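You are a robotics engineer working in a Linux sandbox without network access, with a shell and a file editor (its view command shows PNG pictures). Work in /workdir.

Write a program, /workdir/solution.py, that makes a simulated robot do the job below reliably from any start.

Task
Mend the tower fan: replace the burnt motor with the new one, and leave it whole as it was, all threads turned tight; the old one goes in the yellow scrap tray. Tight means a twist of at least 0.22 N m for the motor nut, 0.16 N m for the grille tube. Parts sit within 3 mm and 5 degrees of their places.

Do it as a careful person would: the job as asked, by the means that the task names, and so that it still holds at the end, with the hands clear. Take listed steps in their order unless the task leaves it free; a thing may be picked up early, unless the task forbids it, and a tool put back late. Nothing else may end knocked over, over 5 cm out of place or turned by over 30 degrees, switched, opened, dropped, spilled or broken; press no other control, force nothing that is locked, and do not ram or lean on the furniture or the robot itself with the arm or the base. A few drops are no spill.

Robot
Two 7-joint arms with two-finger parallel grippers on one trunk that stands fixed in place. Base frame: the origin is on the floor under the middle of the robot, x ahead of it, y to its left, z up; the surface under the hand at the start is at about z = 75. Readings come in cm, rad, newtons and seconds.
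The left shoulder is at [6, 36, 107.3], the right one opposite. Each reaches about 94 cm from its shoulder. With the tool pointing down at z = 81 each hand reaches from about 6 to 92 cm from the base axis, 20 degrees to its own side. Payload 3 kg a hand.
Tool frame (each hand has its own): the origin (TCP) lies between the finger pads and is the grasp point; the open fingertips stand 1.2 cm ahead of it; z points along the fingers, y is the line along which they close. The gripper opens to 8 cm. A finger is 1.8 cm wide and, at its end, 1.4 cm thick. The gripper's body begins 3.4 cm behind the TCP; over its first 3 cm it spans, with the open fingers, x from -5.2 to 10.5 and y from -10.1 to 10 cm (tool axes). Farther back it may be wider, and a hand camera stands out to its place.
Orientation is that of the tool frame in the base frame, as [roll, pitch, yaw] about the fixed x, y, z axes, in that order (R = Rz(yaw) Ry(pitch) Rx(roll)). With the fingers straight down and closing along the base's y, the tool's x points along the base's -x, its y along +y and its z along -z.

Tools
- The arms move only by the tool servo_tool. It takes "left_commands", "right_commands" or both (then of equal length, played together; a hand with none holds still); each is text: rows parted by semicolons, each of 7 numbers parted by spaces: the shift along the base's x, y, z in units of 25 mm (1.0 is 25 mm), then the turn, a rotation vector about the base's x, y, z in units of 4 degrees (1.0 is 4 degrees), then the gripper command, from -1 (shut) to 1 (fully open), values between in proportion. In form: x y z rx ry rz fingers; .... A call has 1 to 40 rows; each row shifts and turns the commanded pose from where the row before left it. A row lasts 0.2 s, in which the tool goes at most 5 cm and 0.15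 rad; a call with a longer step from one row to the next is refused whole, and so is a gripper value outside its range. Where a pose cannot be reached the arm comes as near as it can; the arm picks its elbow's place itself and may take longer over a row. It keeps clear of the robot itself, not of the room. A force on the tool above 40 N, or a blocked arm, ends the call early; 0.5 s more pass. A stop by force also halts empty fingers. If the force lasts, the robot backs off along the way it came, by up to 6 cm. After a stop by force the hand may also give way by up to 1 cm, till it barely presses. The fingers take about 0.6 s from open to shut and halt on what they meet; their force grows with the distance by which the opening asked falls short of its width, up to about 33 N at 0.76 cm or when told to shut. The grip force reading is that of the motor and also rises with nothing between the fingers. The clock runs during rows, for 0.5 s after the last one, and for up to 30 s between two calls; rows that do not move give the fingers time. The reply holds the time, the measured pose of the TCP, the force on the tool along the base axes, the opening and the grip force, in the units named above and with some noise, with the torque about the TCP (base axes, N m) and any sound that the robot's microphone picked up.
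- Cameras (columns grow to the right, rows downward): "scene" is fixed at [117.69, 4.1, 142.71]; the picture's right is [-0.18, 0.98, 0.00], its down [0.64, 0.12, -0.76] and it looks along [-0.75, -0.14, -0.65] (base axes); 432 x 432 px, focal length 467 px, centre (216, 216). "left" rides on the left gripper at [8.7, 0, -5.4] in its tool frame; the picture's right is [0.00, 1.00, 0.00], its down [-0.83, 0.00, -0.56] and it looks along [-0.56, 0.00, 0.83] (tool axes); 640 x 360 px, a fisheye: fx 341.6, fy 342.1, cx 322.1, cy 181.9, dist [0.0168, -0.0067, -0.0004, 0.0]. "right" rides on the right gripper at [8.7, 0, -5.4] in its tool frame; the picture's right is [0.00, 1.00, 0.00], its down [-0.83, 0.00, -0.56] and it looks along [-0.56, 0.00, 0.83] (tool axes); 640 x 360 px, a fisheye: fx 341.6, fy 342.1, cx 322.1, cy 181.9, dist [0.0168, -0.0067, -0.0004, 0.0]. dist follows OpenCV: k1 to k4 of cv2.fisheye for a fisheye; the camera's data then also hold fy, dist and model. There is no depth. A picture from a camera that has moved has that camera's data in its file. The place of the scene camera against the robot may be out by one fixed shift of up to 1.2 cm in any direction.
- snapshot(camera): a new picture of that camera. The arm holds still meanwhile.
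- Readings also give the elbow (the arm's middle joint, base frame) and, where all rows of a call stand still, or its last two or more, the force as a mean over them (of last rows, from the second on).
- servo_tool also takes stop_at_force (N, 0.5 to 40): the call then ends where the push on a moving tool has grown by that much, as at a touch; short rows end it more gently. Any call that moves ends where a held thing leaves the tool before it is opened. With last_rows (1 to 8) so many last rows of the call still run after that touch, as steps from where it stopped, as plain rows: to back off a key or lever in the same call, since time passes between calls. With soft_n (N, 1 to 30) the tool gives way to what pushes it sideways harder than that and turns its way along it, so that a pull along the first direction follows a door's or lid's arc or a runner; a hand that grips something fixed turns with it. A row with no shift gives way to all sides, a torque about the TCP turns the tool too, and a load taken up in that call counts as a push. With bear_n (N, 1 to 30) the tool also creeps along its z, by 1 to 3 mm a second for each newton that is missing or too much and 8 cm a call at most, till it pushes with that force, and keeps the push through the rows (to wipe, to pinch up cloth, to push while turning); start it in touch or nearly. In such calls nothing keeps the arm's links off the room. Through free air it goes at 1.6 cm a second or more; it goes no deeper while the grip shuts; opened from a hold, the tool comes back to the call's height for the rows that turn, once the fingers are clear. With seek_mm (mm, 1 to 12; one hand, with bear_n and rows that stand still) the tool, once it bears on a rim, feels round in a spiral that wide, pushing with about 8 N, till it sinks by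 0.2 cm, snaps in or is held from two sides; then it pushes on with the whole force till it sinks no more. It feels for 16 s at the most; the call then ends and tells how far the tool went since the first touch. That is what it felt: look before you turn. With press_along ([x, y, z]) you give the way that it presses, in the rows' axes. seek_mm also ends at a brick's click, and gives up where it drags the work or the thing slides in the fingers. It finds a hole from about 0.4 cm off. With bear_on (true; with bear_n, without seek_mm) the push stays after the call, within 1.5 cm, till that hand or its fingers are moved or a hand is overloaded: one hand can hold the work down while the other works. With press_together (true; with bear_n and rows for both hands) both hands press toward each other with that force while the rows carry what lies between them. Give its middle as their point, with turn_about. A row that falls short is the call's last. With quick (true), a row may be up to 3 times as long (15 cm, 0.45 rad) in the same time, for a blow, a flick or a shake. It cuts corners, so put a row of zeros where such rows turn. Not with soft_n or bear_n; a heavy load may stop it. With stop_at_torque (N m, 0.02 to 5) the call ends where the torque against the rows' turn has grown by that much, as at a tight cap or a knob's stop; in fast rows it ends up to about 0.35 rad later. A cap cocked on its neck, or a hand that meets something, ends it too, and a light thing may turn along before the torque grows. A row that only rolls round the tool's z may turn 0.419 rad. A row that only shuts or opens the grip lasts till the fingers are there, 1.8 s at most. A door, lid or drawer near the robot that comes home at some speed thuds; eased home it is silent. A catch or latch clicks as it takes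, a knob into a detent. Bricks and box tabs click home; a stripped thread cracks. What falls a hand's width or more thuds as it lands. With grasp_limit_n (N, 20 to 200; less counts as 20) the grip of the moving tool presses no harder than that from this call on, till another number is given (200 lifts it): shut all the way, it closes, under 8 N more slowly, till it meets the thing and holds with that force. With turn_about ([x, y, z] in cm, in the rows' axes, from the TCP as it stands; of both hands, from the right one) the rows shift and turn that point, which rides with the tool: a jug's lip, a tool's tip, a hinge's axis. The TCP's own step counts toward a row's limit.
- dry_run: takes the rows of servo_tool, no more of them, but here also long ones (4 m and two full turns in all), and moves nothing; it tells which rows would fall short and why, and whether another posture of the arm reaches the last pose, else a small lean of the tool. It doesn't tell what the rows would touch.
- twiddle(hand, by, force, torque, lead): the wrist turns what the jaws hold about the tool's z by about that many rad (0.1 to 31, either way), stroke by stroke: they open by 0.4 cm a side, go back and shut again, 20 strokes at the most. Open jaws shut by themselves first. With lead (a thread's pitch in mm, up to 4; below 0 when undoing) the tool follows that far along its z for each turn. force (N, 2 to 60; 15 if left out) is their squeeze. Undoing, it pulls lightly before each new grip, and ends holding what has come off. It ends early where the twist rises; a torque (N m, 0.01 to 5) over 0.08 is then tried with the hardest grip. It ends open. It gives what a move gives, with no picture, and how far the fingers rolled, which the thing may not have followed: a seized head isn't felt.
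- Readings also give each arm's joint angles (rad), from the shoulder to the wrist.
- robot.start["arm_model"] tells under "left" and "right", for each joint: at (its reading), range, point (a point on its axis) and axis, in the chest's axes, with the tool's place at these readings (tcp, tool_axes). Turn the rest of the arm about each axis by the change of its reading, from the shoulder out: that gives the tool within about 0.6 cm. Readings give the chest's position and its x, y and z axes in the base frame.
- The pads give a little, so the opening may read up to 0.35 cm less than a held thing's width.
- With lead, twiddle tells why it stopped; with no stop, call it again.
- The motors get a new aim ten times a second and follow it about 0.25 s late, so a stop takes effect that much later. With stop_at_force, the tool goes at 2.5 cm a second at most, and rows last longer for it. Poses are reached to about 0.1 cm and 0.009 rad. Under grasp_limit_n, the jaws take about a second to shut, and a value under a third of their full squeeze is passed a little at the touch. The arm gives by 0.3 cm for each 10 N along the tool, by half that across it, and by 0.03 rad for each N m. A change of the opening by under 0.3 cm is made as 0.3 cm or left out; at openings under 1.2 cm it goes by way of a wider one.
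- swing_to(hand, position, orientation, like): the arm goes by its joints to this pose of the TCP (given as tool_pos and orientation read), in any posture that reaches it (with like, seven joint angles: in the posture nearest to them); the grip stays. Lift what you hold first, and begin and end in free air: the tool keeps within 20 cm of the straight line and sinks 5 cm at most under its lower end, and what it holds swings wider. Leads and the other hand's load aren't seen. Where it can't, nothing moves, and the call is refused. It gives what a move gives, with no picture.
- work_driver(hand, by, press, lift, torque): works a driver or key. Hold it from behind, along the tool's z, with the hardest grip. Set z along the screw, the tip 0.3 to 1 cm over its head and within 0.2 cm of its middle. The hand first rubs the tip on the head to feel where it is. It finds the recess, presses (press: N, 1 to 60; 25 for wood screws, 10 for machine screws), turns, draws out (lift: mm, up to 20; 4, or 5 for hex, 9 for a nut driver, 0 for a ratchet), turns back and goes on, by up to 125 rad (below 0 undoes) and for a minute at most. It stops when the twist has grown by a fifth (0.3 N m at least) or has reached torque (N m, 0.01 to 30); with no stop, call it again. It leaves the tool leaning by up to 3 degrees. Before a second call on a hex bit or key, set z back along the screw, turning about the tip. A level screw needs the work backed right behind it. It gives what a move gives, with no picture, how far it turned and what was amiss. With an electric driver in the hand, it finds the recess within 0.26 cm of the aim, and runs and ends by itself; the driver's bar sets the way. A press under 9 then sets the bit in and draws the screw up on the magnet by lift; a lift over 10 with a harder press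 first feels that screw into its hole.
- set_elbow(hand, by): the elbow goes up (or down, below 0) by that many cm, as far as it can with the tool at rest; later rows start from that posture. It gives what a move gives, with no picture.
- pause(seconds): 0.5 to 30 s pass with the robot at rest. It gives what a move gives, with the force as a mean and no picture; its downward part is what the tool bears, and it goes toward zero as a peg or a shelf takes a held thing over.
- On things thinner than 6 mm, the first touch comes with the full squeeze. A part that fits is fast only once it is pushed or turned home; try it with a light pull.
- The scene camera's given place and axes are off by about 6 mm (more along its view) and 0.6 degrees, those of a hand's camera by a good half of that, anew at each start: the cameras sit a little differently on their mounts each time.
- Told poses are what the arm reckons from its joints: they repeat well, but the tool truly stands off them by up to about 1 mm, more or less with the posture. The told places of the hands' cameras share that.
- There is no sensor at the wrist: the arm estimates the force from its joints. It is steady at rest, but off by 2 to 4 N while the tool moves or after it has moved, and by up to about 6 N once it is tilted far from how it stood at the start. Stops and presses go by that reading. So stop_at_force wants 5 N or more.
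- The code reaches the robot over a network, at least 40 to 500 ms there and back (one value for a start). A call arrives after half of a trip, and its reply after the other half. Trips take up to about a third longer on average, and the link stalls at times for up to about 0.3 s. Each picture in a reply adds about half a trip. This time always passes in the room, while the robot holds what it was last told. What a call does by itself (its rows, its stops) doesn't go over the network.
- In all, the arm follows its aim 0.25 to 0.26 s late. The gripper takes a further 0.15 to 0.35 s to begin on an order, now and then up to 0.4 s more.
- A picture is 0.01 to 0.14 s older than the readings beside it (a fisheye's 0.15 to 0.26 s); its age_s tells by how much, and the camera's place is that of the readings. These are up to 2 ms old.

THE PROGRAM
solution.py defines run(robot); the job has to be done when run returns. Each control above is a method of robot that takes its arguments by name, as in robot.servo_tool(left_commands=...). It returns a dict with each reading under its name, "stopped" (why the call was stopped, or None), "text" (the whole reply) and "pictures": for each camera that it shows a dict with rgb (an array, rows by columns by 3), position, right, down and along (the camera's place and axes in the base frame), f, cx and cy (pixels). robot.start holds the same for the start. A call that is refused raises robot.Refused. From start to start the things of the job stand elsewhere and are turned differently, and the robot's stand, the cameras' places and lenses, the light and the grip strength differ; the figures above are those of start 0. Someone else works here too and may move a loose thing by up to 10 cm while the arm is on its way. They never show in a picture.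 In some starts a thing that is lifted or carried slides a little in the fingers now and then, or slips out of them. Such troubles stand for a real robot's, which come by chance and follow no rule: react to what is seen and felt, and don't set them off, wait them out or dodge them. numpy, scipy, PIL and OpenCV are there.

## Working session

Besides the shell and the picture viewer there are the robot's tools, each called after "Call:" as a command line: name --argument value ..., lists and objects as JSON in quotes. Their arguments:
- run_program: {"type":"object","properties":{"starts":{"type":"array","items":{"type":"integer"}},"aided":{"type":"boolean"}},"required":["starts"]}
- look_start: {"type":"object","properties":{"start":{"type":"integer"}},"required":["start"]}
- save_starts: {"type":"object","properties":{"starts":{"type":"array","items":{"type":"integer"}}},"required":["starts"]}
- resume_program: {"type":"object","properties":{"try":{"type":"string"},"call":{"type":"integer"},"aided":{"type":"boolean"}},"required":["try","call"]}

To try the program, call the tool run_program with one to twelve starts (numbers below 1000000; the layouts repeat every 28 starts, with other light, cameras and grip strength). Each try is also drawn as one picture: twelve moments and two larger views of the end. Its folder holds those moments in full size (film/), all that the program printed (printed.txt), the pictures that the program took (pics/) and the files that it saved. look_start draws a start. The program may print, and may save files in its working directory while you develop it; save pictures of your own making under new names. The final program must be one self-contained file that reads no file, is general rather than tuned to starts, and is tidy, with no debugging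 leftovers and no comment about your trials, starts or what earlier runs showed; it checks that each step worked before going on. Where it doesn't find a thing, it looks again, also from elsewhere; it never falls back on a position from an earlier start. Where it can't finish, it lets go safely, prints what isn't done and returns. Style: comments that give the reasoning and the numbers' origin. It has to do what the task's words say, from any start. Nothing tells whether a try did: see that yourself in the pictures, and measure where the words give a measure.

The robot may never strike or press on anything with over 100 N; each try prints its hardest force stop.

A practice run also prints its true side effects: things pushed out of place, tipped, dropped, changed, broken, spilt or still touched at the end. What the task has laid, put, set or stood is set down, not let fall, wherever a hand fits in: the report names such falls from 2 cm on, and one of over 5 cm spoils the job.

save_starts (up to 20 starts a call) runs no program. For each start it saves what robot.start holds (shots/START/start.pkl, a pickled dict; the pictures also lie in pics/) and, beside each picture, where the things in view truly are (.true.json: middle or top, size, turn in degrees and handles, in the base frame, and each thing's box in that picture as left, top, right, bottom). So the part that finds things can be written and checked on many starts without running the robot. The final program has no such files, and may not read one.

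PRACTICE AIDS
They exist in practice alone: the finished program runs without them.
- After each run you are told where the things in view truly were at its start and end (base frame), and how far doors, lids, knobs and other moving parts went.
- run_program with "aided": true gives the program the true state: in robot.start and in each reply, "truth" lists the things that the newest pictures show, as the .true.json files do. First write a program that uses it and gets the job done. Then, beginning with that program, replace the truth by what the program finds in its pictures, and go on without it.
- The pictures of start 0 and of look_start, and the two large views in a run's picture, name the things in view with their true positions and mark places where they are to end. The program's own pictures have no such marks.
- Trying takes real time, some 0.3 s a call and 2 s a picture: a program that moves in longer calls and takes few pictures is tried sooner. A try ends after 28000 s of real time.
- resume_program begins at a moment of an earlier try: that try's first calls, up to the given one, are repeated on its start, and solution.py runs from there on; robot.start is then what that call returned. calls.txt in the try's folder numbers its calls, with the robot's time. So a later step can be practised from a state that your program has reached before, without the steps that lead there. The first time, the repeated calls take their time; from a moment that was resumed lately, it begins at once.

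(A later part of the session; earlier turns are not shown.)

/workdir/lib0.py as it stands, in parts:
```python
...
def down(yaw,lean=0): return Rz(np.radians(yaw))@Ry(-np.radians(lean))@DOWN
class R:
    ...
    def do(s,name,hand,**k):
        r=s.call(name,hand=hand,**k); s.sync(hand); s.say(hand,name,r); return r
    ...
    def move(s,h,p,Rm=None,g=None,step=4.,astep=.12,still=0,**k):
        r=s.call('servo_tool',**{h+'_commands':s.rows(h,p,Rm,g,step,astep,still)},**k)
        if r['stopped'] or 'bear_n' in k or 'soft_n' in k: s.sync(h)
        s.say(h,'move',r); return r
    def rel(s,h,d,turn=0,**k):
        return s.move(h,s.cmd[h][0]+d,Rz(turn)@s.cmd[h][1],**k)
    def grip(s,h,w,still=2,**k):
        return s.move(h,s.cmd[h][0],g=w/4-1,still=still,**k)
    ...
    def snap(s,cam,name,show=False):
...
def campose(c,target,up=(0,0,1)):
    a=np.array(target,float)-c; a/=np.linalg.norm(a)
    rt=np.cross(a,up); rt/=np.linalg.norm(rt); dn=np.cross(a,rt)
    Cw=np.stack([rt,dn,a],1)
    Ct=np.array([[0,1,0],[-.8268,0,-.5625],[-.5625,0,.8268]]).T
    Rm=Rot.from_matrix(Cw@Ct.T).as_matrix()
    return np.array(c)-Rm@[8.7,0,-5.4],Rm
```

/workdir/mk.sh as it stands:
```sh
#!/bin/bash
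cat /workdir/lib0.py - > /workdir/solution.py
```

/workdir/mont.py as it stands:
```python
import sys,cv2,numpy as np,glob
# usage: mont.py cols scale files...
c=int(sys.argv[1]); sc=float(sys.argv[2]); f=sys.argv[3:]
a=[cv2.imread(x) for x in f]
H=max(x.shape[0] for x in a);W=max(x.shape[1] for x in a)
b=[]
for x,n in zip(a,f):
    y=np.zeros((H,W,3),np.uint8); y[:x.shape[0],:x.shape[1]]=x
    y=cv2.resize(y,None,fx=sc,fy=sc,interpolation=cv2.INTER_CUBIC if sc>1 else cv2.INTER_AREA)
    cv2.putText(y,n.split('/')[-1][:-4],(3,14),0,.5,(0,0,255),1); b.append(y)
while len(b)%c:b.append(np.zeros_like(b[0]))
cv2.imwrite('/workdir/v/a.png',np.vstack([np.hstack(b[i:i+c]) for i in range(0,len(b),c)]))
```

Call:
resume_program --try "004_start1" --call 8 --aided true

```text
start 1: the program ran to its end; ended at 29 s after 12 calls; force stops 0; side effects: tf cap is still touched; picture: runs/005_start1/film.png
truly, at the start (base frame, cm): tower fan base middle [74.3, 4.8, 77.0], turned -137.0 degrees; new motor middle [68.3, 20.1, 77.4], turned -168.0 degrees; blower drum middle [74.3, 4.8, 86.5], turned -137.0 degrees; grille tube middle [74.3, 4.8, 84.2], turned -137.0 degrees; top cap middle [74.3, 4.8, 91.5], turned -137.0 degrees; yellow scrap tray top [54.6, 0.3, 75.4], turned -122.0 degrees; yellow scrap tray middle [54.6, 0.3, 76.7], turned -122.0 degrees
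truly, at the end (base frame, cm): tower fan base middle [74.2, 4.7, 77.0], turned -126.0 degrees; new motor middle [68.3, 20.1, 77.4], turned -168.0 degrees; blower drum middle [74.2, 4.7, 86.5], turned -126.0 degrees; grille tube middle [74.2, 4.7, 84.2], turned -126.0 degrees; top cap middle [74.2, 4.7, 91.5], turned -137.0 degrees; yellow scrap tray top [54.6, 0.3, 75.4], turned -122.0 degrees; yellow scrap tray middle [54.6, 0.3, 76.7], turned -122.0 degrees; tower fan leaflet middle [98.9, -9.5, 88.3], turned -128.0 degrees
131.0 0 [81.4, 91.7]
      grille tube [74.3, 4.7, 84.2] [5.7, 5.7, 13.2] -131.0 0 [77.6, 90.8]
      top cap [74.3, 4.7, 91.5] [5.8, 5.8, 2.9] -131.0 0 [90.0, 92.9]
 12.8 move l [74.27, 4.8, 91.55] yaw -14 F [-2.7, 0.3, -1.5] T [-0.1, -0.05, -0.06] w 5.72 32.9 
      tower fan base [74.2, 4.7, 77.0] [10.4, 10.4, 4.0] -126.0 0 [75.0, 79.0]
      new motor [68.3, 20.1, 77.4] [2.4, 2.4, 4.8] -168.0 0 [75.0, 79.8]
      blower drum [74.2, 4.7, 86.5] [4.1, 4.1, 10.3] -126.0 0 [81.4, 91.7]
      grille tube [74.2, 4.7, 84.2] [5.7, 5.7, 13.2] -126.0 0 [77.6, 90.8]
      top cap [74.2, 4.7, 91.5] [5.8, 5.8, 2.9] -126.0 0 [90.0, 92.9]
 14.9 move l [74.34, 4.83, 91.54] yaw -8 F [-0.5, 0.9, 0.0] T [0.25, 0.0, 0.11] w 5.72 32.6 
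      tower fan base [74.3, 4.8, 77.0] [10.4, 10.4, 4.0] -121.0 0 [75.0, 79.0]
      new motor [68.3, 20.1, 77.4] [2.4, 2.4, 4.8] -168.0 0 [75.0, 79.8]
      blower drum [74.3, 4.8, 86.6] [4.1, 4.1, 10.3] -121.0 0 [81.4, 91.7]
      grille tube [74.3, 4.8, 84.2] [5.7, 5.7, 13.2] -121.0 0 [77.6, 90.8]
      top cap [74.3, 4.8, 91.5] [5.8, 5.8, 2.9] -119.0 0 [90.0, 93.0]
 17.1 move l [74.22, 4.63, 91.56] yaw -3 F [-0.8, -2.3, -0.5] T [-0.15, 0.17, 0.18] w 5.72 32.5 
      tower fan base [74.1, 4.5, 77.0] [10.4, 10.4, 4.0] -116.0 0 [75.0, 79.1]
      new motor [68.3, 20.1, 77.4] [2.4, 2.4, 4.8] -168.0 0 [75.0, 79.8]
      blower drum [74.1, 4.5, 86.6] [4.1, 4.1, 10.3] -116.0 0 [81.4, 91.7]
      grille tube [74.1, 4.5, 84.2] [5.7, 5.7, 13.2] -116.0 0 [77.6, 90.9]
      top cap [74.2, 4.5, 91.5] [5.8, 5.8, 2.9] -114.0 0 [90.0, 93.0]
 22.0 move l [74.32, 4.76, 91.53] yaw 43 F [-0.1, 0.2, -1.7] T [0.03, -0.06, 0.0] w 5.72 33.3 
      tower fan base [74.3, 4.7, 77.0] [10.4, 10.4, 4.0] -88.0 0 [75.0, 79.0]
      new motor [68.3, 20.1, 77.4] [2.4, 2.4, 4.8] -168.0 0 [75.0, 79.8]
      blower drum [74.3, 4.6, 86.5] [4.1, 4.1, 10.3] -88.0 0 [81.4, 91.7]
      grille tube [74.3, 4.7, 84.2] [5.7, 5.7, 13.2] -83.0 0 [77.6, 90.8]
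      top cap [74.3, 4.7, 91.5] [5.8, 5.8, 2.9] -68.0 0 [90.0, 92.9]
 28.4 move l [74.3, 4.75, 91.53] yaw -25 F [-1.6, 0.3, -1.3] T [0.01, -0.21, 0.19] w 5.72 33.4 
      tower fan base [74.2, 4.7, 77.0] [10.4, 10.4, 4.0] -126.0 0 [75.0, 79.0]
      new motor [68.3, 20.1, 77.4] [2.4, 2.4, 4.8] -168.0 0 [75.0, 79.8]
      blower drum [74.2, 4.7, 86.5] [4.1, 4.1, 10.3] -126.0 0 [81.4, 91.7]
      grille tube [74.2, 4.7, 84.2] [5.7, 5.7, 13.2] -126.0 0 [77.6, 90.8]
      top cap [74.2, 4.7, 91.5] [5.8, 5.8, 2.9] -137.0 0 [90.0, 92.9]
```

```bash
cd /workdir; cat >> lib0.py <<'E'
def brief(s,cam='left',name='x'):
    r=s.snap(cam,name)
    print('      ','; '.join('%s %s y%s t%s'%(t['name'].replace('tower fan ',''),t.get('centre'),t['yaw'],t.get('tilt')) for t in r.get('truth') or [] if 'leaflet' not in t['name'] and 'tray' not in t['name']))
E
./mk.sh <<'E'
def run(robot):
    s=R(robot)
    s.grip('left',8)
    s.move('left',[74.3,4.8,88.6],step=.3,stop_at_force=6)
    s.rel('left',[0,0,.2],still=2)
    s.grip('left',0)
    brief(s,name='c0')
    s.rel('left',[0,0,0],bear_n=10,still=6)
    for i in range(3):
        s.rel('left',[0,0,0],turn=.3,astep=.05,bear_n=10)
        brief(s,name='c%d'%(i+1))
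E
```

```text
(no output)
```

Call:
resume_program --try "004_start1" --call 8 --aided true

```text
start 1: the program ran to its end; ended at 25 s after 12 calls; force stops 0; side effects: tf cap is still touched; picture: runs/006_start1/film.png
truly, at the start (base frame, cm): tower fan base middle [74.3, 4.8, 77.0], turned -137.0 degrees; new motor middle [68.3, 20.1, 77.4], turned -168.0 degrees; blower drum middle [74.3, 4.8, 86.5], turned -137.0 degrees; grille tube middle [74.3, 4.8, 84.2], turned -137.0 degrees; top cap middle [74.3, 4.8, 91.5], turned -137.0 degrees; yellow scrap tray top [54.6, 0.3, 75.4], turned -122.0 degrees; yellow scrap tray middle [54.6, 0.3, 76.7], turned -122.0 degrees
truly, at the end (base frame, cm): tower fan base middle [74.2, 4.3, 77.0], turned -128.0 degrees; new motor middle [68.3, 20.1, 77.4], turned -168.0 degrees; blower drum middle [74.2, 4.3, 86.5], turned -128.0 degrees; grille tube middle [74.2, 4.3, 84.2], turned -103.0 degrees; top cap middle [74.2, 4.3, 91.5], turned -85.0 degrees; yellow scrap tray top [54.6, 0.3, 75.4], turned -122.0 degrees; yellow scrap tray middle [54.6, 0.3, 76.7], turned -122.0 degrees; tower fan leaflet middle [98.9, -9.5, 88.3], turned -128.0 degrees
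 10.1 move l [74.34, 4.74, 91.55] yaw -25 F [-1.4, -0.7, -2.2] T [0.07, -0.33, -0.15] w 7.99 0.0 
 12.6 move l [74.28, 4.75, 89.53] yaw -25 F [-0.7, -0.3, -0.7] T [-0.06, -0.15, 0.02] w 7.99 0.0 stopped in row 9 (left hand): the force on the tool changed by as much as was asked; the commanded pose now lies on the row's line, as far along as the tool got
 13.8 move l [74.28, 4.72, 89.77] yaw -25 F [-0.8, -0.9, -0.8] T [0.05, 0.1, 0.01] w 7.99 0.0 
 16.0 move l [74.24, 4.81, 89.73] yaw -25 F [1.6, 0.7, -0.4] T [0.06, 0.05, 0.05] w 5.71 33.2 
       base [74.3, 4.8, 77.0] y-137.0 t0; new motor [68.3, 20.1, 77.4] y-168.0 t0; blower drum [74.2, 4.7, 86.6] y-137.0 t0; grille tube [74.3, 4.7, 84.2] y-137.0 t0; top cap [74.2, 4.7, 91.5] y-137.0 t0
 18.2 move l [74.31, 4.82, 89.74] yaw -25 F [-1.0, 3.9, 10.7] T [-0.17, 0.06, 0.04] w 5.71 33.0 
 20.0 move l [74.27, 4.39, 89.71] yaw -8 F [-2.9, -3.3, 9.3] T [-0.24, -0.27, -0.15] w 5.71 32.7 
       base [74.2, 4.3, 77.0] y-129.0 t0; new motor [68.3, 20.1, 77.4] y-168.0 t0; blower drum [74.2, 4.3, 86.5] y-129.0 t0; grille tube [74.2, 4.3, 84.2] y-124.0 t0; top cap [74.2, 4.3, 91.5] y-120.0 t0
 22.2 move l [74.29, 4.41, 89.72] yaw 9 F [0.4, -1.1, 8.6] T [-0.21, -0.04, 0.04] w 5.69 32.8 
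       base [74.2, 4.3, 77.0] y-128.0 t0; new motor [68.3, 20.1, 77.4] y-168.0 t0; blower drum [74.2, 4.3, 86.5] y-128.0 t0; grille tube [74.2, 4.3, 84.2] y-116.0 t0; top cap [74.2, 4.3, 91.5] y-103.0 t0
 24.3 move l [74.29, 4.42, 89.72] yaw 27 F [-0.3, -1.3, 8.9] T [-0.21, 0.01, -0.07] w 5.69 32.8 
       base [74.2, 4.3, 77.0] y-128.0 t0; new motor [68.3, 20.1, 77.4] y-168.0 t0; blower drum [74.2, 4.3, 86.5] y-128.0 t0; grille tube [74.2, 4.3, 84.2] y-103.0 t0; top cap [74.2, 4.3, 91.5] y-85.0 t0
```

```bash
cd /workdir; cat >> lib0.py <<'E'
def side(head,tilt):
    h,t=np.radians([head,tilt])
    z=np.array([np.cos(h)*np.cos(t),np.sin(h)*np.cos(t),-np.sin(t)]); x=np.array([np.cos(h)*np.sin(t),np.sin(h)*np.sin(t),np.cos(t)])
    return np.stack([x,np.cross(z,x),z],1)
def eul(Rm): return [float(v) for v in Rot.from_matrix(Rm).as_euler('xyz')]
E
./mk.sh <<'E'
def run(robot):
    s=R(robot)
    f=np.array(s.truth['tower fan base']['centre']); f[2]=0
    s.move('left',f+[0,15,108],down(31+180-360+90))
    Rm=side(35,8)
    p=f+[0,0,85]
    s.do('swing_to','right',position=list(p-Rm[:,2]*12+[0,0,12]),orientation=eul(Rm))
    print(s.last['right_joint angles'],s.last['right_elbow'])
    s.move('right',p-Rm[:,2]*12,Rm)
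    s.snap('right','d0')
    s.move('right',p-Rm[:,2]*5,Rm)
    s.snap('right','d1')
    s.move('right',p,Rm,step=1.5,stop_at_force=8)
    s.grip('right',0)
    print(s.last['right_joint angles'],s.last['right_elbow'])
    s.snap('right','d2'); s.snap('scene','d3',True)
E
```

```text
(no output)
```

Call:
run_program --starts '[1]' --aided true

```text
start 1: the program crashed; ended at 3 s after 2 calls; force stops 0; side effects: none; picture: runs/007_start1/film.png
truly, at the start (base frame, cm): tower fan base middle [74.3, 4.8, 77.0], turned -137.0 degrees; new motor middle [68.3, 20.1, 77.4], turned -168.0 degrees; blower drum middle [74.3, 4.8, 86.5], turned -137.0 degrees; grille tube middle [74.3, 4.8, 84.2], turned -137.0 degrees; top cap middle [74.3, 4.8, 91.5], turned -137.0 degrees; yellow scrap tray top [54.6, 0.3, 75.4], turned -122.0 degrees; yellow scrap tray middle [54.6, 0.3, 76.7], turned -122.0 degrees
truly, at the end (base frame, cm): tower fan base middle [74.3, 4.8, 77.0], turned -137.0 degrees; new motor middle [68.3, 20.1, 77.4], turned -168.0 degrees; blower drum middle [74.3, 4.8, 86.5], turned -137.0 degrees; grille tube middle [74.3, 4.8, 84.2], turned -137.0 degrees; top cap middle [74.3, 4.8, 91.5], turned -137.0 degrees; yellow scrap tray top [54.6, 0.3, 75.4], turned -122.0 degrees; yellow scrap tray middle [54.6, 0.3, 76.7], turned -122.0 degrees; tower fan leaflet middle [98.9, -9.5, 88.3], turned -128.0 degrees
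  2.4 move l [74.33, 19.73, 107.97] yaw -59 F [-0.8, 0.1, -0.9] T [-0.15, -0.21, 0.01] w 7.99 0.0 
Traceback (most recent call last):
  File "solution.py", line 78, in run
    s.do('swing_to','right',position=list(p-Rm[:,2]*12+[0,0,12]),orientation=eul(Rm))
    ~~~~^^^^^^^^^^^^^^^^^^^^^^^^^^^^^^^^^^^^^^^^^^^^^^^^^^^^^^^^^^^^^^^^^^^^^^^^^^^^^
  File "solution.py", line 25, in do
    r=s.call(name,hand=hand,**k); s.sync(hand); s.say(hand,name,r); return r
  File "solution.py", line 20, in call
    r=getattr(s.r,name)(**k)
Refused: it found no way there; nothing moved
```

```bash
cd /workdir; cat runs/006_start1/calls.txt | tail -4; ./mk.sh <<'E'
def run(robot):
    s=R(robot)
    for i in range(4):
        s.do('twiddle','left',by=-6.28,force=40,lead=-3)
        brief(s,name='c%d'%(i+1))
E
```

```text
17 22.2 s servo_tool
18 22.3 s snapshot
19 24.3 s servo_tool
20 24.4 s snapshot
```

Call:
resume_program --try "006_start1" --call 20 --aided true

```text
start 1: the program ran to its end; ended at 126 s after 8 calls; force stops 0; side effects: tf cap is still touched; picture: runs/008_start1/film.png
truly, at the start (base frame, cm): tower fan base middle [74.3, 4.8, 77.0], turned -137.0 degrees; new motor middle [68.3, 20.1, 77.4], turned -168.0 degrees; blower drum middle [74.3, 4.8, 86.5], turned -137.0 degrees; grille tube middle [74.3, 4.8, 84.2], turned -137.0 degrees; top cap middle [74.3, 4.8, 91.5], turned -137.0 degrees; yellow scrap tray top [54.6, 0.3, 75.4], turned -122.0 degrees; yellow scrap tray middle [54.6, 0.3, 76.7], turned -122.0 degrees
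truly, at the end (base frame, cm): tower fan base middle [74.3, 4.4, 77.0], turned -1.0 degrees; new motor middle [68.3, 20.1, 77.4], turned -168.0 degrees; blower drum middle [74.3, 4.4, 86.5], turned -1.0 degrees; grille tube middle [74.3, 4.4, 84.8], turned -99.0 degrees; top cap middle [74.3, 4.4, 92.2], turned -71.0 degrees; yellow scrap tray top [54.6, 0.3, 75.4], turned -122.0 degrees; yellow scrap tray middle [54.6, 0.3, 76.7], turned -122.0 degrees; tower fan leaflet middle [98.9, -9.5, 88.3], turned -128.0 degrees
 57.9 twiddle l [74.28, 4.54, 90.02] yaw 26 F [-1.7, -0.2, -1.6] T [0.16, -0.32, 0.01] w 7.18 0.0 fingers rolled: -6.283|strokes: 3
       base [74.3, 4.5, 77.0] y-126.0 t0; new motor [68.3, 20.1, 77.4] y-168.0 t0; blower drum [74.3, 4.4, 86.5] y-126.0 t0; grille tube [74.3, 4.5, 84.5] y-103.0 t0; top cap [74.3, 4.5, 91.8] y-85.0 t0
 92.2 twiddle l [74.32, 4.59, 90.34] yaw 26 F [-0.1, -0.2, -0.4] T [0.03, -0.18, -0.01] w 7.18 0.0 fingers rolled: -6.283|strokes: 3
       base [74.3, 4.5, 77.0] y-126.0 t0; new motor [68.3, 20.1, 77.4] y-168.0 t0; blower drum [74.3, 4.4, 86.5] y-126.0 t0; grille tube [74.3, 4.5, 84.8] y-103.0 t0; top cap [74.3, 4.5, 92.1] y-85.0 t0
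110.4 twiddle l [74.23, 4.53, 90.91] yaw 86 F [0.9, 0.0, -2.8] T [-0.14, -0.11, 0.07] w 5.69 33.2 fingers rolled: -4.189|strokes: 2|stopped: it has come off its thread and is still held
       base [74.3, 4.5, 77.0] y-126.0 t0; new motor [68.3, 20.1, 77.4] y-168.0 t0; blower drum [74.3, 4.4, 86.5] y-126.0 t0; grille tube [74.3, 4.5, 85.4] y137.0 t1; top cap [74.2, 4.4, 92.7] y155.0 t1
125.5 twiddle l [74.36, 4.47, 91.02] yaw 41 F [-1.1, -0.1, 1.5] T [-0.1, -0.13, 0.05] w 5.71 33.2 heard: pop|fingers rolled: -2.339|strokes: 2|stopped: it has come off its thread and is still held
       base [74.3, 4.4, 77.0] y-1.0 t0; new motor [68.3, 20.1, 77.4] y-168.0 t0; blower drum [74.3, 4.4, 86.5] y-1.0 t0; grille tube [74.3, 4.4, 84.8] y-99.0 t0; top cap [74.3, 4.4, 92.2] y-71.0 t0
```

```bash
cd /workdir; cat runs/008_start1/calls.txt | tail -8; ./mk.sh <<'E'
def run(robot):
    s=R(robot)
    s.rel('left',[0,0,3],step=.5,still=2)
    brief(s,name='e0')
    s.rel('left',[0,0,12],step=1.5,still=2)
    brief(s,name='e1')
    s.move('left',[84,22,104],down(0))
    s.move('left',[84,22,88],step=3)
    s.move('left',[84,22,86],step=.3,stop_at_force=5)
    brief(s,name='e2')
    s.grip('left',8)
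    s.rel('left',[0,0,12])
    f=np.array([74.3,4.4,0])
    s.move('left',f+[0,0,100],down(0))
    s.snap('left','e3',True)
    p,Rm=campose(f+[-13,4,96],f+[0,0,85])
    s.move('left',p+[0,0,5],Rm)
    s.snap('left','e4')
    s.move('left',f+[0,0,100],down(0))
    s.move('left',f+[0,0,89],down(0))
    s.snap('left','e5')
    s.grip('left',0,grasp_limit_n=20)
    s.rel('left',[0,0,1],step=.1,still=3)
    s.snap('left','e6',True)
E
```

```text
21 57.9 s twiddle
22 58.0 s snapshot
23 92.2 s twiddle
24 92.3 s snapshot
25 110.4 s twiddle
26 110.5 s snapshot
27 125.5 s twiddle
28 125.6 s snapshot
```

Call:
resume_program --try "008_start1" --call 25 --aided true

```text
start 1: the program ran to its end; ended at 146 s after 20 calls; force stops 0; side effects: none; picture: runs/009_start1/film.png
truly, at the start (base frame, cm): tower fan base middle [74.3, 4.8, 77.0], turned -137.0 degrees; new motor middle [68.3, 20.1, 77.4], turned -168.0 degrees; blower drum middle [74.3, 4.8, 86.5], turned -137.0 degrees; grille tube middle [74.3, 4.8, 84.2], turned -137.0 degrees; top cap middle [74.3, 4.8, 91.5], turned -137.0 degrees; yellow scrap tray top [54.6, 0.3, 75.4], turned -122.0 degrees; yellow scrap tray middle [54.6, 0.3, 76.7], turned -122.0 degrees
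truly, at the end (base frame, cm): tower fan base middle [74.1, 4.5, 77.0], turned -126.0 degrees; new motor middle [68.2, 20.2, 77.4], turned -167.0 degrees; blower drum middle [73.5, 13.1, 77.1], turned 121.0 degrees; bearing plate middle [93.4, 20.7, 77.7], turned 96.0 degrees; motor nut middle [74.1, 4.5, 79.6], turned -126.0 degrees; grille tube middle [86.2, 20.0, 77.8], turned 95.0 degrees; top cap middle [93.5, 20.7, 77.8], turned 95.0 degrees; burnt motor middle [74.1, 4.5, 80.0], turned -126.0 degrees; yellow scrap tray top [54.6, 0.3, 75.4], turned -122.0 degrees; yellow scrap tray middle [54.6, 0.3, 76.7], turned -122.0 degrees; tower fan leaflet middle [98.9, -9.5, 88.3], turned -128.0 degrees
tool changed by as much as was asked; the commanded pose now lies on the row's line, as far along as the tool got
       base [74.1, 4.5, 77.0] y-126.0 t0; new motor [68.2, 20.2, 77.4] y-167.0 t0; blower drum [73.5, 13.1, 77.1] y121.0 t90; motor nut [74.1, 4.5, 79.6] y-126.0 t0; grille tube [80.4, 19.9, 82.2] y65.0 t27; top cap [83.6, 20.4, 88.7] y82.0 t27; burnt motor [74.1, 4.5, 80.0] y-126.0 t0
123.7 move l [83.83, 20.65, 89.98] yaw 7 F [0.0, -1.6, -0.8] T [0.08, -0.03, -0.02] w 7.96 0.1 
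124.9 move l [83.75, 20.63, 101.93] yaw 7 F [0.5, 0.0, -1.3] T [0.07, -0.05, 0.15] w 7.96 0.1 
126.5 move l [74.3, 4.48, 100.0] yaw 0 F [-0.2, -0.4, 0.7] T [0.05, 0.05, -0.08] w 7.96 0.1 
      tower fan base [74.1, 4.5, 77.0] [10.4, 10.4, 4.0] -126.0 0 [75.0, 79.0]
      new motor [68.2, 20.2, 77.4] [2.4, 2.4, 4.8] -167.0 0 [75.0, 79.8]
      blower drum [73.5, 13.1, 77.1] [4.1, 4.1, 10.3] 121.0 90 [74.2, 80.0]
      bearing plate [93.4, 20.7, 77.7] [5.0, 4.8, 2.2] 96.0 92 [74.4, 81.1]
      motor nut [74.1, 4.5, 79.6] [4.5, 4.5, 3.2] -126.0 0 [78.0, 81.2]
      grille tube [86.2, 20.0, 77.8] [5.7, 5.7, 13.2] 95.0 90 [73.9, 81.7]
      top cap [93.5, 20.7, 77.8] [5.8, 5.8, 2.9] 95.0 90 [74.4, 81.2]
      burnt motor [74.1, 4.5, 80.0] [2.4, 2.4, 4.8] -126.0 0 [77.6, 82.4]
131.7 move l [67.15, 6.86, 93.21] yaw 142 F [4.1, -3.4, 0.4] T [-0.31, -0.26, 0.59] w 7.96 0.0 left hand out of reach, approached as far as the arm can: row 22 (row 22: joint 5 at its end (1 is at the shoulder); short by 0.5 cm and 0.105 rad)
137.6 move l [75.66, 4.07, 101.26] yaw -19 F [-0.8, 0.0, -2.0] T [0.07, -0.16, 0.09] w 7.96 0.0 
139.0 move l [75.59, 4.1, 90.25] yaw -20 F [-0.2, 0.9, -2.3] T [0.03, -0.07, 0.06] w 7.96 0.0 
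143.0 move l [75.6, 4.11, 90.24] yaw -20 F [-0.2, 0.9, -1.9] T [0.04, -0.18, 0.05] w 0.0 0.1 
146.2 move l [75.62, 4.15, 91.27] yaw -20 F [-0.8, 0.1, -2.9] T [-0.05, -0.26, 0.07] w 0.0 0.2 
      tower fan base [74.1, 4.5, 77.0] [10.4, 10.4, 4.0] -126.0 0 [75.0, 79.0]
      new motor [68.2, 20.2, 77.4] [2.4, 2.4, 4.8] -167.0 0 [75.0, 79.8]
      blower drum [73.5, 13.1, 77.1] [4.1, 4.1, 10.3] 121.0 90 [74.2, 80.0]
      bearing plate [93.4, 20.7, 77.7] [5.0, 4.8, 2.2] 96.0 92 [74.4, 81.1]
      motor nut [74.1, 4.5, 79.6] [4.5, 4.5, 3.2] -126.0 0 [78.0, 81.2]
      grille tube [86.2, 20.0, 77.8] [5.7, 5.7, 13.2] 95.0 90 [73.9, 81.7]
      top cap [93.5, 20.7, 77.8] [5.8, 5.8, 2.9] 95.0 90 [74.4, 81.2]
      burnt motor [74.1, 4.5, 80.0] [2.4, 2.4, 4.8] -126.0 0 [77.6, 82.4]
```

```bash
cd /workdir; head -8 runs/009_start1/printed.txt; python3 mont.py 2 1.2 runs/009_start1/e{0,1,3,5}.png
```

```text
112.6 move l [74.27, 4.55, 93.96] yaw 86 F [1.6, -0.8, -1.7] T [0.06, 0.0, -0.03] w 5.65 31.3 
       base [74.3, 4.5, 77.0] y-126.0 t0; new motor [68.3, 20.1, 77.4] y-168.0 t0; blower drum [74.3, 4.4, 86.6] y-126.0 t0; grille tube [74.3, 4.5, 84.8] y139.0 t0; top cap [74.3, 4.5, 92.1] y157.0 t0
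115.4 move l [74.22, 4.55, 105.92] yaw 86 F [0.8, -0.1, -1.6] T [-0.13, -0.1, -0.03] w 5.65 31.5 
       base [74.1, 4.5, 77.0] y-126.0 t0; new motor [68.3, 20.1, 77.4] y-168.0 t0; blower drum [74.1, 4.4, 86.5] y-125.0 t0; motor nut [74.1, 4.5, 79.6] y-126.0 t0; grille tube [74.2, 4.5, 96.8] y139.0 t0; top cap [74.2, 4.5, 104.0] y157.0 t0
118.9 move l [83.04, 20.66, 104.1] yaw 7 F [0.5, -0.2, -2.6] T [-0.04, -0.06, 0.11] w 5.65 31.8 left hand out of reach, approached as far as the arm can: row 13 (row 13: the arm is stretched; short by 1.6 cm and 0.122 rad)
120.8 move l [83.66, 20.55, 90.11] yaw 7 F [7.6, -2.0, 25.6] T [-0.13, -0.16, 0.03] w 5.72 32.4 
122.0 move l [83.83, 20.55, 89.93] yaw 7 F [0.5, -1.1, -1.2] T [0.05, 0.02, 0.04] w 5.65 33.3 stopped in row 3 (left hand): the force on the tool changed by as much as was asked; the commanded pose now lies on the row's line, as far along as the tool got
       base [74.1, 4.5, 77.0] y-126.0 t0; new motor [68.2, 20.2, 77.4] y-167.0 t0; blower drum [73.5, 13.1, 77.1] y121.0 t90; motor nut [74.1, 4.5, 79.6] y-126.0 t0; grille tube [80.4, 19.9, 82.2] y65.0 t27; top cap [83.6, 20.4, 88.7] y82.0 t27; burnt motor [74.1, 4.5, 80.0] y-126.0 t0
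```

View /workdir/v/a.png

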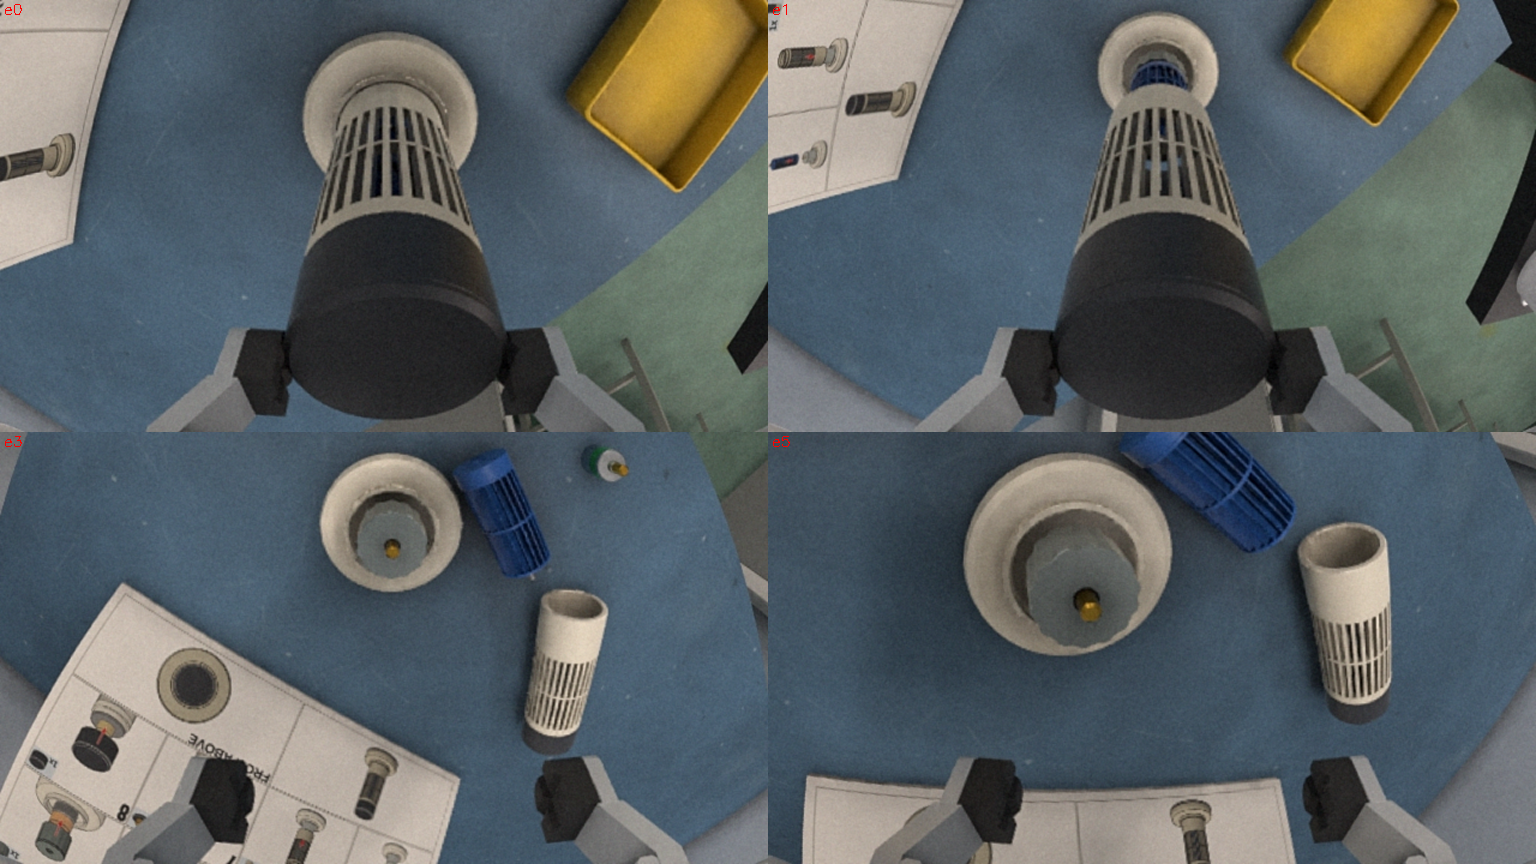

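```bash
cd /workdir
./mk.sh <<'E'
def run(robot):
    s=R(robot)
    f=np.array([74.1,4.5,0])
    s.move('left',f+[0,0,86],down(-20),g=1)
    s.snap('left','g0')
    s.move('left',f+[0,0,83],down(-20),g=1)
    s.snap('left','g1')
    s.move('left',f+[0,0,80.5],down(-20),g=.5,step=1)
    s.grip('left',0,grasp_limit_n=200)
    s.rel('left',[0,0,0],bear_n=15,still=6)
    for i in range(2):
        s.rel('left',[0,0,0],turn=.3,astep=.05,bear_n=15)
        brief(s,name='g2')
    for i in range(4):
        r=s.do('twiddle','left',by=-6.28,force=40,lead=-3)
        brief(s,name='g3')
        if 'come off' in r['text']: break
E
```

```text
(no output)
```

Call:
resume_program --try "009_start1" --call 45 --aided true

```text
start 1: the program ran to its end; ended at 167 s after 19 calls; force stops 3, the hardest at 55 N; side effects: tf wheel is still touched; picture: runs/010_start1/film.png
truly, at the start (base frame, cm): tower fan base middle [74.3, 4.8, 77.0], turned -137.0 degrees; new motor middle [68.3, 20.1, 77.4], turned -168.0 degrees; blower drum middle [74.3, 4.8, 86.5], turned -137.0 degrees; grille tube middle [74.3, 4.8, 84.2], turned -137.0 degrees; top cap middle [74.3, 4.8, 91.5], turned -137.0 degrees; yellow scrap tray top [54.6, 0.3, 75.4], turned -122.0 degrees; yellow scrap tray middle [54.6, 0.3, 76.7], turned -122.0 degrees
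truly, at the end (base frame, cm): tower fan base middle [74.3, 4.5, 77.0], turned -126.0 degrees; new motor middle [68.3, 20.1, 77.4], turned -168.0 degrees; blower drum middle [75.2, 4.8, 86.7], turned -118.0 degrees; motor nut middle [74.3, 4.5, 79.6], turned -126.0 degrees; grille tube middle [83.0, 20.5, 81.6], turned 58.0 degrees; top cap middle [83.0, 20.5, 88.9], turned 75.0 degrees; yellow scrap tray top [54.6, 0.3, 75.4], turned -122.0 degrees; yellow scrap tray middle [54.6, 0.3, 76.7], turned -122.0 degrees; tower fan leaflet middle [98.9, -9.5, 88.3], turned -128.0 degrees
the stop); the commanded pose is now the measured one
153.6 move l [71.34, 2.92, 89.24] yaw 74 F [3.6, -2.3, 0.5] T [-0.07, 0.14, -0.14] w 0.0 23.0 
155.4 move l [72.89, 0.41, 87.43] yaw 92 F [3.1, -2.7, -1.1] T [-0.31, -0.07, 0.2] w 0.0 23.0 
       base [74.3, 4.5, 77.0] y-126.0 t0; new motor [68.3, 20.1, 77.4] y-168.0 t0; blower drum [74.7, 4.8, 86.5] y-122.0 t7; motor nut [74.3, 4.5, 79.6] y-126.0 t0; grille tube [83.0, 20.5, 81.6] y58.0 t0; top cap [83.0, 20.5, 88.9] y75.0 t0
157.4 move l [74.64, -0.92, 86.07] yaw 108 F [1.4, -2.0, 0.6] T [-0.12, -0.07, 0.24] w 0.0 23.3 
       base [74.3, 4.5, 77.0] y-126.0 t0; new motor [68.3, 20.1, 77.4] y-168.0 t0; blower drum [75.2, 4.7, 86.7] y-119.0 t11; motor nut [74.3, 4.5, 79.6] y-126.0 t0; grille tube [83.0, 20.5, 81.6] y58.0 t0; top cap [83.0, 20.5, 88.9] y75.0 t0
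159.7 twiddle l [74.62, -1.03, 86.0] yaw 108 F [2.3, -2.3, -0.7] T [-0.29, -0.18, 0.27] w 0.0 23.6 fingers rolled: 0.0|strokes: 0|stopped: the jaws are shut, and hold nothing
       base [74.3, 4.5, 77.0] y-126.0 t0; new motor [68.3, 20.1, 77.4] y-168.0 t0; blower drum [75.2, 4.8, 86.7] y-119.0 t11; motor nut [74.3, 4.5, 79.6] y-126.0 t0; grille tube [83.0, 20.5, 81.6] y58.0 t0; top cap [83.0, 20.5, 88.9] y75.0 t0
161.9 twiddle l [74.62, -1.03, 86.0] yaw 108 F [2.3, -2.4, -0.6] T [-0.27, -0.19, 0.27] w 0.0 23.0 fingers rolled: 0.0|strokes: 0|stopped: the jaws are shut, and hold nothing
       base [74.3, 4.5, 77.0] y-126.0 t0; new motor [68.3, 20.1, 77.4] y-168.0 t0; blower drum [75.2, 4.8, 86.7] y-118.0 t11; motor nut [74.3, 4.5, 79.6] y-126.0 t0; grille tube [83.0, 20.5, 81.6] y58.0 t0; top cap [83.0, 20.5, 88.9] y75.0 t0
164.2 twiddle l [74.61, -1.03, 86.01] yaw 108 F [2.3, -2.4, -0.6] T [-0.27, -0.18, 0.28] w 0.0 23.0 fingers rolled: 0.0|strokes: 0|stopped: the jaws are shut, and hold nothing
       base [74.3, 4.5, 77.0] y-126.0 t0; new motor [68.3, 20.1, 77.4] y-168.0 t0; blower drum [75.2, 4.8, 86.7] y-118.0 t11; motor nut [74.3, 4.5, 79.6] y-126.0 t0; grille tube [83.0, 20.5, 81.6] y58.0 t0; top cap [83.0, 20.5, 88.9] y75.0 t0
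166.5 twiddle l [74.61, -1.03, 86.01] yaw 108 F [2.4, -2.4, -0.5] T [-0.26, -0.19, 0.28] w 0.0 22.9 fingers rolled: 0.0|strokes: 0|stopped: the jaws are shut, and hold nothing
       base [74.3, 4.5, 77.0] y-126.0 t0; new motor [68.3, 20.1, 77.4] y-168.0 t0; blower drum [75.2, 4.8, 86.7] y-118.0 t11; motor nut [74.3, 4.5, 79.6] y-126.0 t0; grille tube [83.0, 20.5, 81.6] y58.0 t0; top cap [83.0, 20.5, 88.9] y75.0 t0
```

```bash
cd /workdir; sed -n 26,45p runs/009_start1/calls.txt | tr '\n' ';'; ./mk.sh <<'E'
def run(robot):
    s=R(robot)
    s.snap('left','g0',True)
    d=s.truth['blower drum']
    if d['tilt']>3: return
    f=np.array(d['centre']); f[2]=0
    s.move('left',f+[0,0,94],down(0),g=1)
    s.snap('left','g1')
    s.move('left',f+[0,0,89],down(0),g=.5,step=1)
    s.snap('left','g2')
    s.grip('left',0,grasp_limit_n=20)
    s.rel('left',[0,0,1],step=.1,still=3)
    s.snap('left','g3',True)
    s.rel('left',[0,0,4],step=1,still=3)
    s.snap('left','g4',True)
    s.snap('scene','g5',True)
E
```

```text
26 112.6 s servo_tool;27 112.7 s snapshot;28 115.4 s servo_tool;29 115.5 s snapshot;30 118.9 s servo_tool;31 120.8 s servo_tool;32 122.0 s servo_tool;33 122.2 s snapshot;34 123.7 s servo_tool;35 124.9 s servo_tool;36 126.5 s servo_tool;37 126.6 s snapshot;38 131.7 s servo_tool;39 131.8 s snapshot;40 137.6 s servo_tool;41 139.0 s servo_tool;42 139.1 s snapshot;43 143.0 s servo_tool;44 146.2 s servo_tool;45 146.3 s snapshot;
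```

Call:
resume_program --try "009_start1" --call 36 --aided true

```text
start 1: the program ran to its end; ended at 138 s after 11 calls; force stops 0; side effects: tf wheel is still touched; picture: runs/011_start1/film.png
truly, at the start (base frame, cm): tower fan base middle [74.3, 4.8, 77.0], turned -137.0 degrees; new motor middle [68.3, 20.1, 77.4], turned -168.0 degrees; blower drum middle [74.3, 4.8, 86.5], turned -137.0 degrees; grille tube middle [74.3, 4.8, 84.2], turned -137.0 degrees; top cap middle [74.3, 4.8, 91.5], turned -137.0 degrees; yellow scrap tray top [54.6, 0.3, 75.4], turned -122.0 degrees; yellow scrap tray middle [54.6, 0.3, 76.7], turned -122.0 degrees
truly, at the end (base frame, cm): tower fan base middle [74.3, 4.5, 77.0], turned -126.0 degrees; new motor middle [68.3, 20.1, 77.4], turned -168.0 degrees; blower drum middle [74.3, 4.4, 91.5], turned -126.0 degrees; motor nut middle [74.3, 4.5, 79.6], turned -126.0 degrees; grille tube middle [83.0, 20.5, 81.6], turned 58.0 degrees; top cap middle [83.0, 20.5, 88.9], turned 75.0 degrees; burnt motor middle [74.3, 4.5, 80.0], turned -126.0 degrees; yellow scrap tray top [54.6, 0.3, 75.4], turned -122.0 degrees; yellow scrap tray middle [54.6, 0.3, 76.7], turned -122.0 degrees; tower fan leaflet middle [98.9, -9.5, 88.3], turned -128.0 degrees
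      tower fan base [74.3, 4.5, 77.0] [10.4, 10.4, 4.0] -126.0 0 [75.0, 79.0]
      new motor [68.3, 20.1, 77.4] [2.4, 2.4, 4.8] -168.0 0 [75.0, 79.8]
      blower drum [74.3, 4.4, 86.5] [4.1, 4.1, 10.3] -126.0 0 [81.4, 91.7]
      motor nut [74.3, 4.5, 79.6] [4.5, 4.5, 3.2] -126.0 0 [78.0, 81.2]
      grille tube [83.0, 20.5, 81.6] [5.7, 5.7, 13.2] 58.0 0 [75.0, 88.2]
      top cap [83.0, 20.5, 88.9] [5.8, 5.8, 2.9] 75.0 0 [87.4, 90.3]
128.0 move l [74.3, 4.38, 94.15] yaw 0 F [-1.4, 0.1, 0.5] T [-0.01, -0.14, 0.12] w 7.99 0.0 
129.8 move l [74.23, 4.34, 88.99] yaw 0 F [0.1, -0.4, -0.4] T [-0.1, 0.01, 0.01] w 5.99 0.0 
132.2 move l [74.23, 4.35, 88.98] yaw 0 F [0.0, -0.6, -0.8] T [-0.1, -0.01, -0.01] w 4.01 18.7 
135.4 move l [74.24, 4.36, 90.02] yaw 0 F [-0.4, -0.6, -1.4] T [0.07, -0.06, 0.04] w 4.01 18.6 
      tower fan base [74.3, 4.5, 77.0] [10.4, 10.4, 4.0] -126.0 0 [75.0, 79.0]
      new motor [68.3, 20.1, 77.4] [2.4, 2.4, 4.8] -168.0 0 [75.0, 79.8]
      blower drum [74.3, 4.3, 87.6] [4.1, 4.1, 10.3] -126.0 1 [82.4, 92.8]
      motor nut [74.3, 4.5, 79.6] [4.5, 4.5, 3.2] -126.0 0 [78.0, 81.2]
      grille tube [83.0, 20.5, 81.6] [5.7, 5.7, 13.2] 58.0 0 [75.0, 88.2]
      top cap [83.0, 20.5, 88.9] [5.8, 5.8, 2.9] 75.0 0 [87.4, 90.3]
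137.7 move l [74.23, 4.38, 93.98] yaw 0 F [0.0, -1.1, -1.9] T [0.05, -0.03, -0.02] w 4.01 18.8 
      tower fan base [74.3, 4.5, 77.0] [10.4, 10.4, 4.0] -126.0 0 [75.0, 79.0]
      new motor [68.3, 20.1, 77.4] [2.4, 2.4, 4.8] -168.0 0 [75.0, 79.8]
      blower drum [74.3, 4.4, 91.5] [4.1, 4.1, 10.3] -126.0 1 [86.3, 96.8]
      motor nut [74.3, 4.5, 79.6] [4.5, 4.5, 3.2] -126.0 0 [78.0, 81.2]
      grille tube [83.0, 20.5, 81.6] [5.7, 5.7, 13.2] 58.0 0 [75.0, 88.2]
      top cap [83.0, 20.5, 88.9] [5.8, 5.8, 2.9] 75.0 0 [87.4, 90.3]
      burnt motor [74.3, 4.5, 80.0] [2.4, 2.4, 4.8] -126.0 0 [77.6, 82.4]
      tower fan base [74.3, 4.5, 77.0] [10.4, 10.4, 4.0] -126.0 0 [75.0, 79.0]
      new motor [68.3, 20.1, 77.4] [2.4, 2.4, 4.8] -168.0 0 [75.0, 79.8]
      blower drum [74.3, 4.4, 91.5] [4.1, 4.1, 10.3] -126.0 1 [86.3, 96.7]
      motor nut [74.3, 4.5, 79.6] [4.5, 4.5, 3.2] -126.0 0 [78.0, 81.2]
      grille tube [83.0, 20.5, 81.6] [5.7, 5.7, 13.2] 58.0 0 [75.0, 88.2]
      top cap [83.0, 20.5, 88.9] [5.8, 5.8, 2.9] 75.0 0 [87.4, 90.3]
      burnt motor [74.3, 4.5, 80.0] [2.4, 2.4, 4.8] -126.0 0 [77.6, 82.4]
```

```bash
cd /workdir; python3 mont.py 2 1.2 runs/011_start1/g{0,1,2,4}.png; tail -3 runs/011_start1/calls.txt
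```

```text
45 137.7 s servo_tool
46 137.8 s snapshot
47 138.0 s snapshot
```

View /workdir/v/a.png

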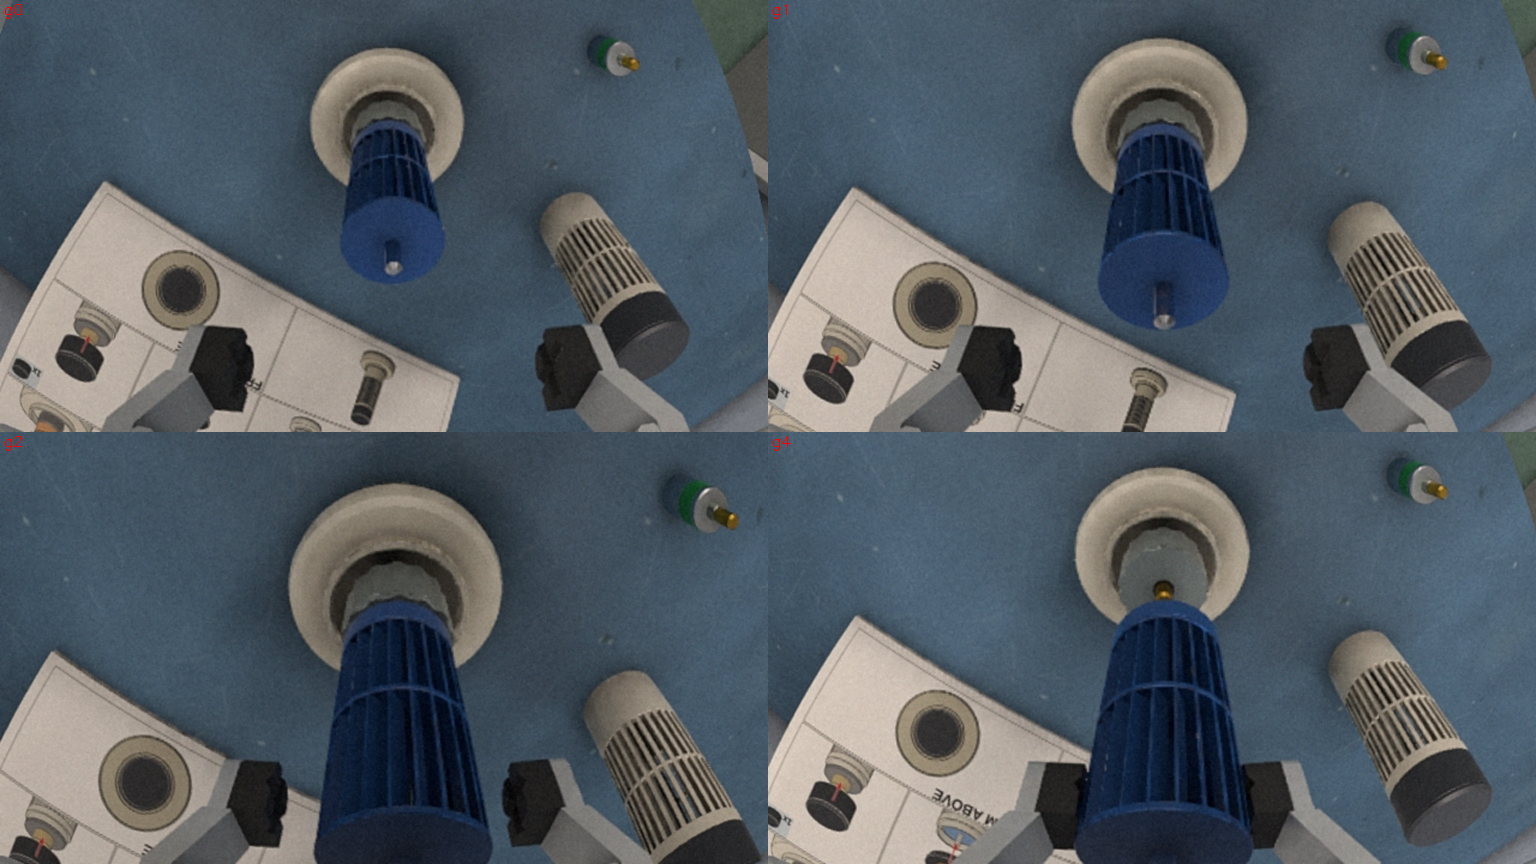

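```bash
cd /workdir; ./mk.sh <<'E'
def run(robot):
    s=R(robot)
    s.snap('left','h0',True)
    f=np.array(s.truth['tower fan base']['centre']); f[2]=0
    s.move('left',[66,-8,94],down(0))
    s.move('left',[66,-8,84],step=2)
    s.move('left',[66,-8,81],step=.2,stop_at_force=5)
    s.grip('left',6)
    s.rel('left',[0,0,10])
    s.move('left',f+[0,0,92],down(-20),g=.6)
    s.snap('left','h1',True)
    s.move('left',f+[0,0,84],down(-20),g=.6)
    s.snap('left','h2')
    s.move('left',f+[0,0,80.5],down(-20),g=.5,step=1)
    s.grip('left',0,grasp_limit_n=200)
    s.rel('left',[0,0,0],bear_n=15,still=6)
    for i in range(2):
        s.rel('left',[0,0,0],turn=.3,astep=.05,bear_n=15)
        brief(s,name='h3')
    for i in range(4):
        r=s.do('twiddle','left',by=-6.28,force=40,lead=-3)
        brief(s,name='h4')
        if 'come off' in r['text']: break
E
```

```text
(no output)
```

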